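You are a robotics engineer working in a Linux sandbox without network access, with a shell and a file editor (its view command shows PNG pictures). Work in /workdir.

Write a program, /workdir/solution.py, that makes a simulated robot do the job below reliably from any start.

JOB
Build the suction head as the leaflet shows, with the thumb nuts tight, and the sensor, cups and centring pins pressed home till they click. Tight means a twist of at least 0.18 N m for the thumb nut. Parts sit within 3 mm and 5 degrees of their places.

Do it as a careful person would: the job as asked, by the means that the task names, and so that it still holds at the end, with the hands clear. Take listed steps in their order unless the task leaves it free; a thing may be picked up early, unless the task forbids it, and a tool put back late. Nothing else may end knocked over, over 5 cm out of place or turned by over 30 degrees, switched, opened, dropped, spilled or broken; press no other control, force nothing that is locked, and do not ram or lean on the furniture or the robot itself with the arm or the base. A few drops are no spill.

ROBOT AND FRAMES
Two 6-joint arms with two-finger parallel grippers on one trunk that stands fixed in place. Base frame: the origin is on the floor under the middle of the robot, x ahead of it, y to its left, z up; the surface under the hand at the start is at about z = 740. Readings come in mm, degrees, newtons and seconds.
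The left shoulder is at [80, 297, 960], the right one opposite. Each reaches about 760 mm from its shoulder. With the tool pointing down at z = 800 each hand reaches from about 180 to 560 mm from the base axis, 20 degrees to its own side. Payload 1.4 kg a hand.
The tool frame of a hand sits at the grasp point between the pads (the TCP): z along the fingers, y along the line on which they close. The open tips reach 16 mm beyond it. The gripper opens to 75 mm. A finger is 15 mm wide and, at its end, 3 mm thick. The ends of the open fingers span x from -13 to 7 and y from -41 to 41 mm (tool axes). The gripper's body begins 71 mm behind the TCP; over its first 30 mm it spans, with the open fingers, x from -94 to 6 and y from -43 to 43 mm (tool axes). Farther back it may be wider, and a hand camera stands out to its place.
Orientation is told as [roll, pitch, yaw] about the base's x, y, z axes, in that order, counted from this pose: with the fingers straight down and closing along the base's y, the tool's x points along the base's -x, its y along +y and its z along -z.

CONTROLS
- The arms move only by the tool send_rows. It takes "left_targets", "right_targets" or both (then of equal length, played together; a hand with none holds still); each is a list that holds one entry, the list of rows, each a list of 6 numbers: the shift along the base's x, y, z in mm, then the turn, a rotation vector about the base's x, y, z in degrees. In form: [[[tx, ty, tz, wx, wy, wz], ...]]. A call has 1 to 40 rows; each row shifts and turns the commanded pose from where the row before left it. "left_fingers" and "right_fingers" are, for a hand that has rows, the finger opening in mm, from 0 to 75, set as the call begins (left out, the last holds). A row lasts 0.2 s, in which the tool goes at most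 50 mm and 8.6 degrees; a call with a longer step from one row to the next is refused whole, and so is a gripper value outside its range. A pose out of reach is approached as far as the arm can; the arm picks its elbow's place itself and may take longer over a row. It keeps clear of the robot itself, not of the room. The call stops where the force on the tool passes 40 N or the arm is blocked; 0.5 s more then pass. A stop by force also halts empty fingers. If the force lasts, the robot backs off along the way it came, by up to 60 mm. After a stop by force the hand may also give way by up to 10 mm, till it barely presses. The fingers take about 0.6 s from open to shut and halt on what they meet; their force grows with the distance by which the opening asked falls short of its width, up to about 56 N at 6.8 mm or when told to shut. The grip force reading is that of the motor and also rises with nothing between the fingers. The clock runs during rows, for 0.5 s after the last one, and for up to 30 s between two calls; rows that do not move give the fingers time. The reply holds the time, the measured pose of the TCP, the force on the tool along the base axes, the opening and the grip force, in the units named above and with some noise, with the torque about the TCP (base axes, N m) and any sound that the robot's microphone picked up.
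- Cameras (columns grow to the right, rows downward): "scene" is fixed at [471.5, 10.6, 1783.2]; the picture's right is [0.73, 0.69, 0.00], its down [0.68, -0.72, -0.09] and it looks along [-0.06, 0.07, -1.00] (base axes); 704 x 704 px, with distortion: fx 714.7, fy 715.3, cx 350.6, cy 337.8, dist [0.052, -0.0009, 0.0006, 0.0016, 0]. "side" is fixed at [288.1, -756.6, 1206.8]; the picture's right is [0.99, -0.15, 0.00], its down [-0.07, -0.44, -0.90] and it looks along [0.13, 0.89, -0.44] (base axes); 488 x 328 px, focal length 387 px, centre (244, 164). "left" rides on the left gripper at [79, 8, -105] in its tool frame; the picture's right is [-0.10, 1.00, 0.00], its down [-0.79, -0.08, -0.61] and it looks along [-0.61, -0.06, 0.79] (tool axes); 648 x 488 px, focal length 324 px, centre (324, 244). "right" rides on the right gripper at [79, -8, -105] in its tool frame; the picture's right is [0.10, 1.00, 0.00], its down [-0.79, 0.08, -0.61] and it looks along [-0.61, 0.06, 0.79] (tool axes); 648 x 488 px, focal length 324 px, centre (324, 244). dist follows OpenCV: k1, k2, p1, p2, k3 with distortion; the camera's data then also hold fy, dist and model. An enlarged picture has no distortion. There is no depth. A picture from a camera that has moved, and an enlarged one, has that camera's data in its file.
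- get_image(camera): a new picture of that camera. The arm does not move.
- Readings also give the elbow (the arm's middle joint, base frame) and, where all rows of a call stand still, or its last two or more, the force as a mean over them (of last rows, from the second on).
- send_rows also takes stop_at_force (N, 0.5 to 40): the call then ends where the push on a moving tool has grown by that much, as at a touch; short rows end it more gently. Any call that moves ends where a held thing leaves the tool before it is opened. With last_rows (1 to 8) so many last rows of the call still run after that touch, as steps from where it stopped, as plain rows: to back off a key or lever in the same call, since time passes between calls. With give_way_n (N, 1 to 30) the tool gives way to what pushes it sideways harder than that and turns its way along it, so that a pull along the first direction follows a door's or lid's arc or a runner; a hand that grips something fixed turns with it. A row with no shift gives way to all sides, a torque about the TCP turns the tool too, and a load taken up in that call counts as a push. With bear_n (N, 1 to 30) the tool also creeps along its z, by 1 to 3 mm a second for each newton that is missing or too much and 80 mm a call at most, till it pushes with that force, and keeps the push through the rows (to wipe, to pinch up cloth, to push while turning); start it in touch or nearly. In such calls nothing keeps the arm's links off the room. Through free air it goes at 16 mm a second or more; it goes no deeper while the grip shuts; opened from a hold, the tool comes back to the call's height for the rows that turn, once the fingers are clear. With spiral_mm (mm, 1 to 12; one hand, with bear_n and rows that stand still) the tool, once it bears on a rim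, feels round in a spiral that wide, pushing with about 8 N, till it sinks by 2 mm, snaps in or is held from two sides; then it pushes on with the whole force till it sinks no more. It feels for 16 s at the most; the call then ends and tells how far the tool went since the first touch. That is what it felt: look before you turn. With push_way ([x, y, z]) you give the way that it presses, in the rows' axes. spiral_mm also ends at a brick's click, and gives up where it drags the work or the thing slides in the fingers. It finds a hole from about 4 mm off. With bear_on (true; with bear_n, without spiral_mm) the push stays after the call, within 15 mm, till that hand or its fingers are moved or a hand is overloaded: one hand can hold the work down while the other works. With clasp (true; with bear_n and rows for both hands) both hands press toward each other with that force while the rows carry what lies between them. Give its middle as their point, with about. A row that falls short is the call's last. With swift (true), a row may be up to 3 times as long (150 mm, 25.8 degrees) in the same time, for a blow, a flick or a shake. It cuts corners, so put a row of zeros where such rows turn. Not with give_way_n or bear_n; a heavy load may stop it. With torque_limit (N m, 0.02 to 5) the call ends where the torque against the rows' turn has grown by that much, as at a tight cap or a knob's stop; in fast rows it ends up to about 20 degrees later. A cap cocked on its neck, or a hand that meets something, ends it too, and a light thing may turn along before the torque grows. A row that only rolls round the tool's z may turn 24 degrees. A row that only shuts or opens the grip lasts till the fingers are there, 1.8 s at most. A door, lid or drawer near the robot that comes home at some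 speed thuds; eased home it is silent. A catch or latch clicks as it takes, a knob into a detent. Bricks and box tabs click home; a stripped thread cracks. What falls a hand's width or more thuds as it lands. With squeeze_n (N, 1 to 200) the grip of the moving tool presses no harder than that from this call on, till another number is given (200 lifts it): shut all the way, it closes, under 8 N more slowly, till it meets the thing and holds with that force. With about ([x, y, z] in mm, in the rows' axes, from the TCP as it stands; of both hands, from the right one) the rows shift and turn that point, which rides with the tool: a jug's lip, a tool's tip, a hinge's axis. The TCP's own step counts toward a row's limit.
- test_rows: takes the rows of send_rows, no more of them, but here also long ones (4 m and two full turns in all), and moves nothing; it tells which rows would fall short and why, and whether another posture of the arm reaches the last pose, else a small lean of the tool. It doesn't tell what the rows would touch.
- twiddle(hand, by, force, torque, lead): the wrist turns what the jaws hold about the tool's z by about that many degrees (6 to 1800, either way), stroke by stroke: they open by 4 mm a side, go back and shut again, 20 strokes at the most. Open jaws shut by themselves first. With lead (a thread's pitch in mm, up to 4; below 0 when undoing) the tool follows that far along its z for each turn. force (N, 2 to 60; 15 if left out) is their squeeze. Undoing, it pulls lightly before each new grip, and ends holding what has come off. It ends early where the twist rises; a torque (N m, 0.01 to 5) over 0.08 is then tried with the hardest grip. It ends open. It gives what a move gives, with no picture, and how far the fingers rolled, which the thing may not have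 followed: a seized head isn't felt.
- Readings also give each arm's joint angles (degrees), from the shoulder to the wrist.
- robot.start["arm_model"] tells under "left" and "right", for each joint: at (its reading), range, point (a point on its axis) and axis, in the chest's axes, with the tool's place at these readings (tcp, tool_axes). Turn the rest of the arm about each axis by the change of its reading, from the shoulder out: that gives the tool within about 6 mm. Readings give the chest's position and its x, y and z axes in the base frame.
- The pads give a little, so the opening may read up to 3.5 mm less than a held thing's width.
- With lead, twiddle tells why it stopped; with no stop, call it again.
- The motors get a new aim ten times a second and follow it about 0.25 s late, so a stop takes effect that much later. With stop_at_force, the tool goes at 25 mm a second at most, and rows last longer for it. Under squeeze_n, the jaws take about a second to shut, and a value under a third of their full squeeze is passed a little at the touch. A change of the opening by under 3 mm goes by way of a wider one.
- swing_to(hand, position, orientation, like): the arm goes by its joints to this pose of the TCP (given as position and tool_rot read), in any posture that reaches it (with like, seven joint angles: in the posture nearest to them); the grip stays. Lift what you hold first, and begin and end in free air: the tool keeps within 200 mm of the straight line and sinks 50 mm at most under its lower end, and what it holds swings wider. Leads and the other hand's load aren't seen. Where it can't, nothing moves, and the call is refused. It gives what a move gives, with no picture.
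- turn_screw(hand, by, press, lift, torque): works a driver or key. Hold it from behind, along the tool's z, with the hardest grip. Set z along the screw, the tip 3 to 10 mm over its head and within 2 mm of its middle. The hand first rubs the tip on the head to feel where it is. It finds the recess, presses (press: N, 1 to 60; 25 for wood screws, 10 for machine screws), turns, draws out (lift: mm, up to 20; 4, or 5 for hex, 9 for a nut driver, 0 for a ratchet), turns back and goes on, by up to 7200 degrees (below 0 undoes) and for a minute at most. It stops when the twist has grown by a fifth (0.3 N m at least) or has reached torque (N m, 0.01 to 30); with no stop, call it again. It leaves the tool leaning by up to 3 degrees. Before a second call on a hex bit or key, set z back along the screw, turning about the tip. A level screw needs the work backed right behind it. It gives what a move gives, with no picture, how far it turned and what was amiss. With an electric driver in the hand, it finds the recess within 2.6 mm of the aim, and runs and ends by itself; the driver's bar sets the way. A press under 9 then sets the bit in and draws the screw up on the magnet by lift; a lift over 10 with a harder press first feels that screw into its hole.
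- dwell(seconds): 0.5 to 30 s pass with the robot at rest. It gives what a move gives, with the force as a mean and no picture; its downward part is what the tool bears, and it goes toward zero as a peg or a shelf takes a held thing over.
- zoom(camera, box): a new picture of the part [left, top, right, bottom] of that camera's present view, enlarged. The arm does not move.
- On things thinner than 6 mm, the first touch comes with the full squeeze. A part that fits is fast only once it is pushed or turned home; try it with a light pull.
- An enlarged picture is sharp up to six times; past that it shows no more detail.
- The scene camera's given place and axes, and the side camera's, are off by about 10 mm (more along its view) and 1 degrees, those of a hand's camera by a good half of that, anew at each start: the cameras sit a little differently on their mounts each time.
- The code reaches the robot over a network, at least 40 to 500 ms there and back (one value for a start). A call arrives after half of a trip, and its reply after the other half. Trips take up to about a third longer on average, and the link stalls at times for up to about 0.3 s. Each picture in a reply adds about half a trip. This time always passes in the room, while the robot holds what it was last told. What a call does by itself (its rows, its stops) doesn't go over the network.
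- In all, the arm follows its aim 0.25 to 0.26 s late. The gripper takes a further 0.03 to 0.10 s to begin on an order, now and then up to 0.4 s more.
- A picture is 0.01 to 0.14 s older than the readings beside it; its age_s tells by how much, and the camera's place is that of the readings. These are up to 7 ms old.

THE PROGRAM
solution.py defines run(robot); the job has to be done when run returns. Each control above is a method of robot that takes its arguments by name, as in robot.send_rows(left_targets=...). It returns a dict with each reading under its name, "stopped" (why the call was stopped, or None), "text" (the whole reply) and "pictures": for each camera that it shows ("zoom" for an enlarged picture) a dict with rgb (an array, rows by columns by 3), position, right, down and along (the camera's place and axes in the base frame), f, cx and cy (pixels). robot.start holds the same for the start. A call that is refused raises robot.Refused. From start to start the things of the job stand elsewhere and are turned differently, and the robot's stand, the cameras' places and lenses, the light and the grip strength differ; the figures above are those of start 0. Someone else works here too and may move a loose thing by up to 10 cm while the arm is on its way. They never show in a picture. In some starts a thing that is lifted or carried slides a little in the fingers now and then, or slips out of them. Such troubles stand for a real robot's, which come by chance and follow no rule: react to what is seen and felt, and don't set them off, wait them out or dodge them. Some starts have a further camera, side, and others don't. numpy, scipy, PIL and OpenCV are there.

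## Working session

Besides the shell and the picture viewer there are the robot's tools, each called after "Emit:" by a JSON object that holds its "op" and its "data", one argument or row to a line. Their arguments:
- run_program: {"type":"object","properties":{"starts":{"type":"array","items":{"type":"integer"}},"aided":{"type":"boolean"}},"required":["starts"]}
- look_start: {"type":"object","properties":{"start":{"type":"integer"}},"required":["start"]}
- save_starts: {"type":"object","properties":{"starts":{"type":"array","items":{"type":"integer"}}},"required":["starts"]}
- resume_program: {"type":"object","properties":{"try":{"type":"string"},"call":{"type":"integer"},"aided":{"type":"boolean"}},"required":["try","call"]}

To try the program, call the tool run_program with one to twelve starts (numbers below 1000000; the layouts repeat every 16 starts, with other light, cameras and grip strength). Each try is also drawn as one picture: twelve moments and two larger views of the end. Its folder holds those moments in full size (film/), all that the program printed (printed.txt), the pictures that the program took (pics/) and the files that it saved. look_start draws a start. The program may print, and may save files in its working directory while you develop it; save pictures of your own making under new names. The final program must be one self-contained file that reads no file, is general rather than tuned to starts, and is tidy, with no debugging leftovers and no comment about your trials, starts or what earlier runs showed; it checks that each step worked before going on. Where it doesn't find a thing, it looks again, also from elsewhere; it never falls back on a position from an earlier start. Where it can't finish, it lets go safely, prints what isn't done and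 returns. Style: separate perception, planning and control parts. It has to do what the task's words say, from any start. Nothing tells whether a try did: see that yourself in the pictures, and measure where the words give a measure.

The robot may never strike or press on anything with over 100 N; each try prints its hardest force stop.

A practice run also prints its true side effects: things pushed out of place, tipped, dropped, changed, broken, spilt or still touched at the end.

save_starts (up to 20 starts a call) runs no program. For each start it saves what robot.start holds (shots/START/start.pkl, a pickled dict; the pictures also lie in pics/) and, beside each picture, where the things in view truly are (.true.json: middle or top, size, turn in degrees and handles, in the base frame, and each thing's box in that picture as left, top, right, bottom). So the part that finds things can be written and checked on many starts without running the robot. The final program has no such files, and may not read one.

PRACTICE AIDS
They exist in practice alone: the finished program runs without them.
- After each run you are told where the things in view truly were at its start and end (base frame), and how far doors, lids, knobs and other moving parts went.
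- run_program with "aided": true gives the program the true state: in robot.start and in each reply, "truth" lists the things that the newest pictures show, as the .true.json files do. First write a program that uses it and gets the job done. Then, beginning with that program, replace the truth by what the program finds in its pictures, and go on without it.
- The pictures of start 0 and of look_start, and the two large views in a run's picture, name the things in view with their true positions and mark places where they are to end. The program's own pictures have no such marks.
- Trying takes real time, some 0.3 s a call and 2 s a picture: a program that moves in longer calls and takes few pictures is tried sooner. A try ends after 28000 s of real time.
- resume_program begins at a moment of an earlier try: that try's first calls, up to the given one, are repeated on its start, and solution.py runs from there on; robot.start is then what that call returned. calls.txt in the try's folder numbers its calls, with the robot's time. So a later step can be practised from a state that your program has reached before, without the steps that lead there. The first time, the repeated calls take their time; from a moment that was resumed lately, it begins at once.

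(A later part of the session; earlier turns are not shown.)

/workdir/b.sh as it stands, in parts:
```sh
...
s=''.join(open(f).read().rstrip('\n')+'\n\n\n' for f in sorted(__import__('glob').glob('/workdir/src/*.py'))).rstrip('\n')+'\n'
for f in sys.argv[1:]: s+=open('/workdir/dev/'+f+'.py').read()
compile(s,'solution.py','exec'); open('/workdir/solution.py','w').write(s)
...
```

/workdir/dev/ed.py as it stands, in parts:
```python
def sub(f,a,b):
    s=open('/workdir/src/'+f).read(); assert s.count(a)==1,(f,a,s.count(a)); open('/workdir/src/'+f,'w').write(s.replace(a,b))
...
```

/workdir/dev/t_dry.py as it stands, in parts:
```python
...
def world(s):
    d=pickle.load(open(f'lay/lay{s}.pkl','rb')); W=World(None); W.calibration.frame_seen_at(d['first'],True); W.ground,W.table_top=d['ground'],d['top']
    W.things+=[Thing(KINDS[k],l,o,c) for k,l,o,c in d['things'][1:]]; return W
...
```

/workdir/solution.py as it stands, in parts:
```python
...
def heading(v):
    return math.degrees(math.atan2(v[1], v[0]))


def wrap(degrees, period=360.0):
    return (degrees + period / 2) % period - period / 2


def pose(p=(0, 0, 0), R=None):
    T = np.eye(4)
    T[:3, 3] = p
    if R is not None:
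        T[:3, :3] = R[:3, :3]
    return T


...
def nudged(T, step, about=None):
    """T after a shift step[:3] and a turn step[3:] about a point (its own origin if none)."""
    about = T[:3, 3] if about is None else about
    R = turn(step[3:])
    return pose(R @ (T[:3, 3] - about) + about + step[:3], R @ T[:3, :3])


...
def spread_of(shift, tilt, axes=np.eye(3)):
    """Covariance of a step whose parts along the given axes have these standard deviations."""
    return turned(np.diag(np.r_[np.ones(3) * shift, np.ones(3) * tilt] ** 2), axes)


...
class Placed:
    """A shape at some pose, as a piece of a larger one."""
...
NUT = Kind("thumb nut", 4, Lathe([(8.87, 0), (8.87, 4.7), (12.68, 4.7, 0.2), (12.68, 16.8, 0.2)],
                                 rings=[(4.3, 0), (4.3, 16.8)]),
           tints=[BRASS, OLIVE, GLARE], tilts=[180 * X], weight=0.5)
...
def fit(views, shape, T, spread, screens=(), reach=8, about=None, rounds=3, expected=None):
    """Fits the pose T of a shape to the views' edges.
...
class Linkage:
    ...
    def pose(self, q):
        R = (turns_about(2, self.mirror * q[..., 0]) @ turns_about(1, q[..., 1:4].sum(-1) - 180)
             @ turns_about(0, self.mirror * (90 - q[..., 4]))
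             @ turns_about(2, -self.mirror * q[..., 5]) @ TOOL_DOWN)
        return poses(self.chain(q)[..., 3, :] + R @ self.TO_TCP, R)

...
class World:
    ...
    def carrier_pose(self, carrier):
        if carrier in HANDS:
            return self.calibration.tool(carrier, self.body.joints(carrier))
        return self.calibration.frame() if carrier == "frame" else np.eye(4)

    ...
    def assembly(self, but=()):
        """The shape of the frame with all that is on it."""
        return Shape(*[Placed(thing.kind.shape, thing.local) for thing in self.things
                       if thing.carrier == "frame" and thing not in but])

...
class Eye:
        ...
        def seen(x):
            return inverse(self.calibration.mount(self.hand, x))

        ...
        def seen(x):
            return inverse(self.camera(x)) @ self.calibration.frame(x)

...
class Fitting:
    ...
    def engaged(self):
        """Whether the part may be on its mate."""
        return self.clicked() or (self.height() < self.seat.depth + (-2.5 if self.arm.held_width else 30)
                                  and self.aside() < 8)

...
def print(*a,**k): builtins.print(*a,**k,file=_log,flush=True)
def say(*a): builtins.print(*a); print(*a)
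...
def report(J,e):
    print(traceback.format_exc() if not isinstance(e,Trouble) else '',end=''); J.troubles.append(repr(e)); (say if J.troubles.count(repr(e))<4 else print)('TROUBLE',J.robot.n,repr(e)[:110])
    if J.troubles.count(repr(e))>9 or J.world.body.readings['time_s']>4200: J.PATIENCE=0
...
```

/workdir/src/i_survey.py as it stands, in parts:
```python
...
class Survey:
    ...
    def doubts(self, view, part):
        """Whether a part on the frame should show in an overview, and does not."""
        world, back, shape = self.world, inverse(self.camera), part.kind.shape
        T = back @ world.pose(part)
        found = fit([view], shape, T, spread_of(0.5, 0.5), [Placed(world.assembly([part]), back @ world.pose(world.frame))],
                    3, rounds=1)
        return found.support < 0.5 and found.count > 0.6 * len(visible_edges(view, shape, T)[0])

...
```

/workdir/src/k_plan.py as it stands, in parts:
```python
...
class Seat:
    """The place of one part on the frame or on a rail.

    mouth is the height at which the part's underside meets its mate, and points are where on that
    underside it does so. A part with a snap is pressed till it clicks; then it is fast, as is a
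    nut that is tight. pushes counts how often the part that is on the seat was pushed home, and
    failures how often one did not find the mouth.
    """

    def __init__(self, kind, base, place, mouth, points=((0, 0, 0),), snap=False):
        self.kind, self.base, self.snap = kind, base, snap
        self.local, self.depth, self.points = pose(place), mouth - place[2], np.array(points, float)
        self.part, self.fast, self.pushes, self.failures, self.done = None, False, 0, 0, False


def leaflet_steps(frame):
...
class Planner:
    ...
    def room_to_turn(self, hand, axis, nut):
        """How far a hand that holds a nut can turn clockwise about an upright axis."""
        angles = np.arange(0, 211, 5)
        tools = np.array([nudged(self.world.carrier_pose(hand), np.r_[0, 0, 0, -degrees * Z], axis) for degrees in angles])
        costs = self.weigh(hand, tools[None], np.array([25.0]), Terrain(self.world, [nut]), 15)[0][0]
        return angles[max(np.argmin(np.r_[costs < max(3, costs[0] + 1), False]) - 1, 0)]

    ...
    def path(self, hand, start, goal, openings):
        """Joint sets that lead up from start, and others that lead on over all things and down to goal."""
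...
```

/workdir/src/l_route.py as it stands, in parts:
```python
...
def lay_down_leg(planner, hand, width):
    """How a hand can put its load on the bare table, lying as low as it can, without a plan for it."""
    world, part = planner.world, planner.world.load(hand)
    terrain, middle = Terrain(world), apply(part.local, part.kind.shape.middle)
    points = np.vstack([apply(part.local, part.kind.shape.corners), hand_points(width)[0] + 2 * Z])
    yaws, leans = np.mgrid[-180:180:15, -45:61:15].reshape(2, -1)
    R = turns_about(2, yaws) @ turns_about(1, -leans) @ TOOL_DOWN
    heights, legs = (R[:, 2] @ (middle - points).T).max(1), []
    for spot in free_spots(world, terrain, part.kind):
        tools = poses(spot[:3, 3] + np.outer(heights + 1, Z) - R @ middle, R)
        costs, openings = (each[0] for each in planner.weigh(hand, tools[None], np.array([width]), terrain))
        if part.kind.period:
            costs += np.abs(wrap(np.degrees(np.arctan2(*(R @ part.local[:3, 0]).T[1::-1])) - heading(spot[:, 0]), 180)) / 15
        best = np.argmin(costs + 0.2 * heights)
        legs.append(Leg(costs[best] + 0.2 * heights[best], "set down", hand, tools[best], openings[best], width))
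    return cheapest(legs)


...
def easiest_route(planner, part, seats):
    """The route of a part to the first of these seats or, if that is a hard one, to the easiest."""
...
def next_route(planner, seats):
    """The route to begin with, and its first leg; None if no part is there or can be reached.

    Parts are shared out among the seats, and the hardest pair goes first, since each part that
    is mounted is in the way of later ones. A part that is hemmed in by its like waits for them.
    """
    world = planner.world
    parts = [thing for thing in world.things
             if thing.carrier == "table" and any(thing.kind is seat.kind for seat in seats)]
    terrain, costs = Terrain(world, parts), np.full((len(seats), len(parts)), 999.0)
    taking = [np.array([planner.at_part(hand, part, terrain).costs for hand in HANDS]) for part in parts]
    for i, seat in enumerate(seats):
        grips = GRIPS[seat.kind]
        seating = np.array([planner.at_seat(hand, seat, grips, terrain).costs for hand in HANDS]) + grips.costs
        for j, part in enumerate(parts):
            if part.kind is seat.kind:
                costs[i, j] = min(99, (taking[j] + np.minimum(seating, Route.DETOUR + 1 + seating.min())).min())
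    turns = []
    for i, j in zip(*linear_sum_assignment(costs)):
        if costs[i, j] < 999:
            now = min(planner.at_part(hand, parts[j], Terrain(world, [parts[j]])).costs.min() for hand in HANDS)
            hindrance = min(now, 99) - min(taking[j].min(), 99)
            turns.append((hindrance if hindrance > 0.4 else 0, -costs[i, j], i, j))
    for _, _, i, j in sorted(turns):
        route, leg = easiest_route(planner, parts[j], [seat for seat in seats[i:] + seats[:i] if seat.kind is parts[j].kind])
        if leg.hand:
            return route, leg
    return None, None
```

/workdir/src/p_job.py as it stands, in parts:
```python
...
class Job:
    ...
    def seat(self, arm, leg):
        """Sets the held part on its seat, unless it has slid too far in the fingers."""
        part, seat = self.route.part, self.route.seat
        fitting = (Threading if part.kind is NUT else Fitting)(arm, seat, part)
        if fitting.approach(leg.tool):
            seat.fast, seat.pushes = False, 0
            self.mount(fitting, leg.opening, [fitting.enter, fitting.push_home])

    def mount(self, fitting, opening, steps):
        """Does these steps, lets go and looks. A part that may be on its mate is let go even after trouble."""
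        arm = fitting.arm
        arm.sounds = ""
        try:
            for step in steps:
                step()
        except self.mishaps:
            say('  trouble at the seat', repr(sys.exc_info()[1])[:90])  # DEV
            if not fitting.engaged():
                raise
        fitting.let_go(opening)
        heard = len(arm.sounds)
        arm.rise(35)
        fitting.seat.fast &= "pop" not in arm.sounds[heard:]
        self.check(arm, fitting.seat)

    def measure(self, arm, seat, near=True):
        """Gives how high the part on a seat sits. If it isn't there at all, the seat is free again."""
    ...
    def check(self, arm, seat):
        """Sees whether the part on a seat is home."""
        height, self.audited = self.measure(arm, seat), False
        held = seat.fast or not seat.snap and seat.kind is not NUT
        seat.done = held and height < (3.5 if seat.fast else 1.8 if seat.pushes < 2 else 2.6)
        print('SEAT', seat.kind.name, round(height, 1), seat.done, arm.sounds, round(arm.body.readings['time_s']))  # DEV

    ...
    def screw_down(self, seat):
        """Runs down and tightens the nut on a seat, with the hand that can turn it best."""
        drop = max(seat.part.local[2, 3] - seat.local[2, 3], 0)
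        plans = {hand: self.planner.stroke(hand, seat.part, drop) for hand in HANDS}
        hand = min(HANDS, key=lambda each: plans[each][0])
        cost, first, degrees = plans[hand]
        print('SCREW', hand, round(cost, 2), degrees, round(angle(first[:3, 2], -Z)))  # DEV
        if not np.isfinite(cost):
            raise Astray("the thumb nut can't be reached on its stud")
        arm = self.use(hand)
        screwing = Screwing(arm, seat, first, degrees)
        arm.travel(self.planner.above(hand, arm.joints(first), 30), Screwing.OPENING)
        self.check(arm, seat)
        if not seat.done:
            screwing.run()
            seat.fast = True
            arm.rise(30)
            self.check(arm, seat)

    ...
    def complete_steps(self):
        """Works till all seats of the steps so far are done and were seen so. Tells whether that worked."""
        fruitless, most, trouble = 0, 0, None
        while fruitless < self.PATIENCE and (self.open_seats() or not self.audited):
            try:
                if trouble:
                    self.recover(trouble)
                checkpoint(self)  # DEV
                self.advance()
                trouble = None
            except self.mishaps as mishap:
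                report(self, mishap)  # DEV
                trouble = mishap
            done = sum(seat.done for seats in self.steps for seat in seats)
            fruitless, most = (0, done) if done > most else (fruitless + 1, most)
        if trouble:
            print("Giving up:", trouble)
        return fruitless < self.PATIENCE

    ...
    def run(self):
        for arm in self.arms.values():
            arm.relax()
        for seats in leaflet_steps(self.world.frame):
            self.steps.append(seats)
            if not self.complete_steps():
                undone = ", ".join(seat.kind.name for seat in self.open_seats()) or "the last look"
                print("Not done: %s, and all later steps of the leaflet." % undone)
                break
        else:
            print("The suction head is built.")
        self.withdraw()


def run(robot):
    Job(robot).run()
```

```bash
cd /workdir && cat > /tmp/e.py <<'E'
import sys; sys.path.insert(0,'/workdir/dev')
import os; os.chdir('/workdir/dev')
from ed import *
sub('i_survey.py','''        found = fit([view], shape, T, spread_of(0.5, 0.5), [Placed(world.assembly([part]), back @ world.pose(world.frame))],
                    3, rounds=1)
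''','''        others = Placed(world.assembly([part]), back @ world.pose(world.frame))
        found = fit([view], shape, T, spread_of(0.5, 0.5), [others], 3, rounds=1)
''')
sub('k_plan.py','''        angles = np.arange(0, 211, 5)
        tools = np.array([nudged(self.world.carrier_pose(hand), np.r_[0, 0, 0, -degrees * Z], axis) for degrees in angles])
''','''        tool, angles = self.world.carrier_pose(hand), np.arange(0, 211, 5)
        tools = np.array([nudged(tool, np.r_[0, 0, 0, -degrees * Z], axis) for degrees in angles])
''')
sub('l_route.py','''            costs += np.abs(wrap(np.degrees(np.arctan2(*(R @ part.local[:3, 0]).T[1::-1])) - heading(spot[:, 0]), 180)) / 15
''','''            headings = np.degrees(np.arctan2(*(R @ part.local[:3, 0]).T[1::-1]))
            costs += np.abs(wrap(headings - heading(spot[:, 0]), 180)) / 15
''')
sub('l_route.py','''        route, leg = easiest_route(planner, parts[j], [seat for seat in seats[i:] + seats[:i] if seat.kind is parts[j].kind])
''','''        fitting = [seat for seat in seats[i:] + seats[:i] if seat.kind is parts[j].kind]
        route, leg = easiest_route(planner, parts[j], fitting)
''')
sub('k_plan.py','''        self.part, self.fast, self.pushes, self.failures, self.done = None, False, 0, 0, False
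''','''        self.part, self.fast, self.pushes, self.failures, self.done = None, False, 0, 0, False
        self.gap = None
''')
sub('k_plan.py','''    failures how often one did not find the mouth.
''','''    failures how often one did not find the mouth. gap is how high over its place the part was seen.
''')
sub('p_job.py','''        height, self.audited = self.measure(arm, seat), False
        held = seat.fast or not seat.snap and seat.kind is not NUT
        seat.done = held and height < (3.5 if seat.fast else 1.8 if seat.pushes < 2 else 2.6)
        print('SEAT', seat.kind.name, round(height, 1),''','''        seat.gap, self.audited = self.measure(arm, seat), False
        held = seat.fast or not seat.snap and seat.kind is not NUT
        seat.done = held and seat.gap < (3.5 if seat.fast else 1.8 if seat.pushes < 2 else 2.6)
        print('SEAT', seat.kind.name, round(seat.gap, 1),''')
sub('p_job.py','''            screwing.run()
''','''            print("A thumb nut resists a twist of %.2f N m." % screwing.run())
''')
sub('p_job.py','''        except self.mishaps:
            say('  trouble at the seat', repr(sys.exc_info()[1])[:90])  # DEV
            if not fitting.engaged():
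                raise
''','''        except self.mishaps as mishap:
            if not fitting.engaged():
                raise
            print("Letting go on the seat:", mishap)
''')
sub('p_job.py','''                report(self, mishap)  # DEV
                trouble = mishap
''','''                report(self, mishap)  # DEV
                print("Trouble:", mishap)
                trouble = mishap
''')
sub('p_job.py','''        if trouble:
            print("Giving up:", trouble)
''','')
sub('p_job.py','''                break
        else:
            print("The suction head is built.")
''','''                break
            names = " and ".join(dict.fromkeys(seat.kind.name for seat in seats))
            print("Mounted: %s, with gaps of %s mm." % (names, ", ".join("%.1f" % seat.gap for seat in seats)))
        else:
            print("The suction head is built.")
''')
E
python3 /tmp/e.py && cat > final.sh <<'E'
#!/bin/bash
cd /workdir; ./b.sh && grep -v '  # DEV$' solution.py > /tmp/final.py && cp /tmp/final.py solution.py && python3 -m py_compile solution.py && python3 dev/names.py; rm -rf __pycache__
awk 'length>120 {print FNR": "$0}' solution.py; grep -n "DEV\|truth\|open(\|say(\|overlay\|checkpoint\|sys\.\|print(" solution.py; wc -l solution.py
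E
chmod +x final.sh && ./final.sh; cat dev/names.py; sed -n '688,699p' runs/026_start145/calls.txt | cut -c1-260
```

```text
unused ['run'] []
2887:            print("Letting go on the seat:", mishap)
2951:            print("A thumb nut resists a twist of %.2f N m." % screwing.run())
2996:                print("Trouble:", mishap)
3013:                print("While withdrawing:", mishap)
3022:                print("Not done: %s, and all later steps of the leaflet." % undone)
3025:            print("Mounted: %s, with gaps of %s mm." % (names, ", ".join("%.1f" % seat.gap for seat in seats)))
3027:            print("The suction head is built.")
3032 solution.py
import dis,builtins,sys
code=compile(open('/workdir/solution.py').read(),'s','exec'); ns={}; exec(code,ns); used=set(); attrs=set()
def walk(c):
    for i in dis.get_instructions(c):
        if i.opname in('LOAD_GLOBAL','LOAD_NAME'): used.add(i.argval)
        if i.opname=='LOAD_ATTR': attrs.add(i.argval)
        if i.opname=='LOAD_GLOBAL' and i.argval not in ns and not hasattr(builtins,i.argval): print('undefined',i.argval,c.co_name)
    for k in c.co_consts:
        if hasattr(k,'co_code'): walk(k)
walk(code)
print('unused',[n for n in ns if n not in used and not n.startswith('_')],[c.__name__+'.'+m for c in ns.values() if isinstance(c,type) and c.__module__=='builtins' for m in vars(c) if not m.startswith('__') and m not in attrs and m not in used])
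688 1411.8 s send_rows
689 1414.1 s send_rows
690 1415.0 s send_rows
691 1416.1 s send_rows
692 1417.9 s send_rows
693 1418.7 s swing_to
694 1420.3 s send_rows
695 1421.1 s swing_to
696 1422.7 s send_rows
697 1423.5 s swing_to
698 1425.1 s send_rows
699 1431.6 s send_rows
```

```bash
cd /workdir && cp solution.py dev/solution_027.py && cat dev/harness.py | head -70
```

```text
# ---------------- development harness ----------------
import pickle, time, os, sys, traceback
np.set_printoptions(suppress=True,linewidth=200,precision=1)
class Logged:
    def __init__(s,robot,n=0,verbose=1):
        s.robot=robot; s.start=robot.start; s.Refused=robot.Refused; s.log=[]; s.n=n; s.verbose=verbose
    def __getattr__(s,name):
        if name.startswith('__') or name=='robot': raise AttributeError(name)
        def call(**kw):
            try: r=getattr(s.robot,name)(**kw)
            except s.Refused as e: print('REFUSED',name,e); raise
            s.n+=1
            s.log.append(dict(name=name,kw=kw,n=s.n,r={k:v for k,v in r.items() if k not in('pictures','text')},pics={c:{k:v for k,v in p.items() if k!='rgb'} for c,p in r['pictures'].items()}))
            extra=[l for l in r['text'].split('\n') if not l.startswith(('left_','right_','time_s','chest','truth')) and 'joints allow' not in l] if not r['pictures'] else []
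            if extra and s.verbose: print('  #%d %s t=%s'%(s.n,name,r.get('time_s')),' | '.join(extra)[:400])
            return r
        return call
    def save(s): pickle.dump(s.log,open('log.pkl','wb'))
def overlay(eye,things,name):
    v=eye.views[-1]; im=v.rgb[:,:,::-1].copy(); B=inverse(eye.camera()); R=eye.world.body.robot
    for t in set(things):
        for u in visible_edges(v,t.kind.shape,B@eye.world.pose(t),eye.world.screens(eye.camera(),[t]),7)[1].round().astype(int): im[u[1]:u[1]+2,u[0]:u[0]+2]=(0,255,255) if t is things[0] else (255,0,255)
    cv2.imwrite('o%04d%s.jpg'%(R.n,name),im,[1,85]); print('  pic',R.n,name)
    R.log[-1]['note']=dict(tag=name,hand=eye.hand,camera=eye.camera(),things=[(t.kind.name,eye.world.pose(t),t.carrier) for t in eye.world.things],which=eye.world.things.index(things[0]),hands=[(eye.world.carrier_pose(h),eye.world.body.opening(h)) for h in HANDS])
import builtins
_log=open('log.txt','w') if 'runs' in os.getcwd() else sys.stdout
def print(*a,**k): builtins.print(*a,**k,file=_log,flush=True)
def say(*a): builtins.print(*a); print(*a)
def guarded(f,R):
    try: f()
    except Exception as e: print(traceback.format_exc()); say('EXC',repr(e)[:150])
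    finally: R.save(); say('cpu %.0f calls %d'%(time.process_time(),R.n))
KINDS={k.name:k for k in (FRAME,SENSOR_TRAY,PIN_TRAY,SENSOR,BLOCK,SLEEVE,RAIL,NUT,CUP,PIN)}
def report(J,e):
    print(traceback.format_exc() if not isinstance(e,Trouble) else '',end=''); J.troubles.append(repr(e)); (say if J.troubles.count(repr(e))<4 else print)('TROUBLE',J.robot.n,repr(e)[:110])
    if J.troubles.count(repr(e))>9 or J.world.body.readings['time_s']>4200: J.PATIENCE=0
def survey_overlay(J,v):
    W=J.world; im=v.rgb[:,:,::-1].copy(); B=inverse(J.survey.camera)
    for t in W.things:
        for u in visible_edges(v,t.kind.shape,B@W.pose(t),[Placed(o.kind.shape,B@W.pose(o)) for o in W.things if o is not t and np.linalg.norm((W.pose(o)-W.pose(t))[:2,3])<160],6)[1].round().astype(int): im[u[1]:u[1]+2,u[0]:u[0]+2]=(0,255,255)
    cv2.imwrite('o%04dsurvey.jpg'%J.robot.n,im,[1,85]); print('SURVEY',J.robot.n,len(W.things),W.calibration.frame()[:3,3],sorted((round(t.score,2),t.kind.name) for t in W.things if t.carrier=='table' and hasattr(t,'score'))[:2])
def checkpoint(J):
    W=J.world; c=W.calibration; ix=lambda t: W.things.index(t) if t in W.things else None; seats=sum(J.steps,[])
    d=dict(n=J.robot.n,x=c.x,P=c.P,first=c.frame_at_first,things=[(t.kind.name,t.local,t.doubt,t.carrier) for t in W.things],ground=None if W.ground is None else np.float32(W.ground),top=W.table_top,camera=J.survey.camera,
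      arms={h:(a.aim,a.leads,a.held_width,a.shut) for h,a in J.arms.items()},cal=J.calibrated,stale=(J.frame_stale,J.things_stale,J.legs_in_hand),audited=J.audited,absences=[(k.name,p) for k,p in W.absences],fail=J.planner.failures,seats=[(ix(s.part),s.done,s.fast,s.pushes) for s in seats],
      route=J.route and J.route.part.carrier in HANDS and J.route.part in W.things and (ix(J.route.part),seats.index(J.route.seat)),scene={k:(np.zeros_like(v) if k=='rgb' else v) for k,v in J.robot.start['pictures']['scene'].items()})
    import gzip; pickle.dump(d,gzip.open('ck%04d.pkl'%J.robot.n,'wb',1)); print('CK',J.robot.n)
    if J.robot.n>J.saved+150: J.saved=J.robot.n; J.robot.save()
def restore(J,f,last):
    import gzip; d=pickle.load(gzip.open(f)); W=J.world; c=W.calibration; J.robot.n=d['n']
    c.x,c.P,c.frame_at_first=d['x'],d['P'],d['first']; W.things=[W.frame]+[Thing(KINDS[k],l,o,ca) for k,l,o,ca in d['things'][1:]]
    W.ground,W.table_top,J.survey.camera,J.calibrated,(J.frame_stale,J.things_stale,J.legs_in_hand),J.planner.failures=np.float64(d['ground']),d['top'],d['camera'],d['cal'],d['stale'],d['fail']
    for h,a in J.arms.items(): a.aim,a.leads,a.held_width,a.shut=d['arms'][h]
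    J.robot.start=dict(J.robot.start,pictures=dict(scene=d['scene']))
    J.audited=d.get('audited',True); W.absences=[(KINDS[k],p) for k,p in d.get('absences',())]
    real=leaflet_steps
    def steps(frame):
        seats=[]
        for k,step in enumerate(real(frame)):
            for s,(i,*more) in zip(step,d['seats'][len(seats):]): s.part=None if i is None else W.things[i]; s.done,s.fast,s.pushes=more
            seats+=step
            if d['route'] and J.route is None and d['route'][1]<len(seats): J.route=Route(J.planner,W.things[d['route'][0]],seats[d['route'][1]])
            if len(seats)<len(d['seats']): J.steps.append(step)
            elif k<=last: yield step
    globals()['leaflet_steps']=steps
Job.saved=0; Job.troubles=[]
def end(J): say('END',sum(s.done for s in sum(J.steps,[])),'of 20, t',J.world.body.readings['time_s'],'troubles',len(J.troubles))
def run(robot):
```

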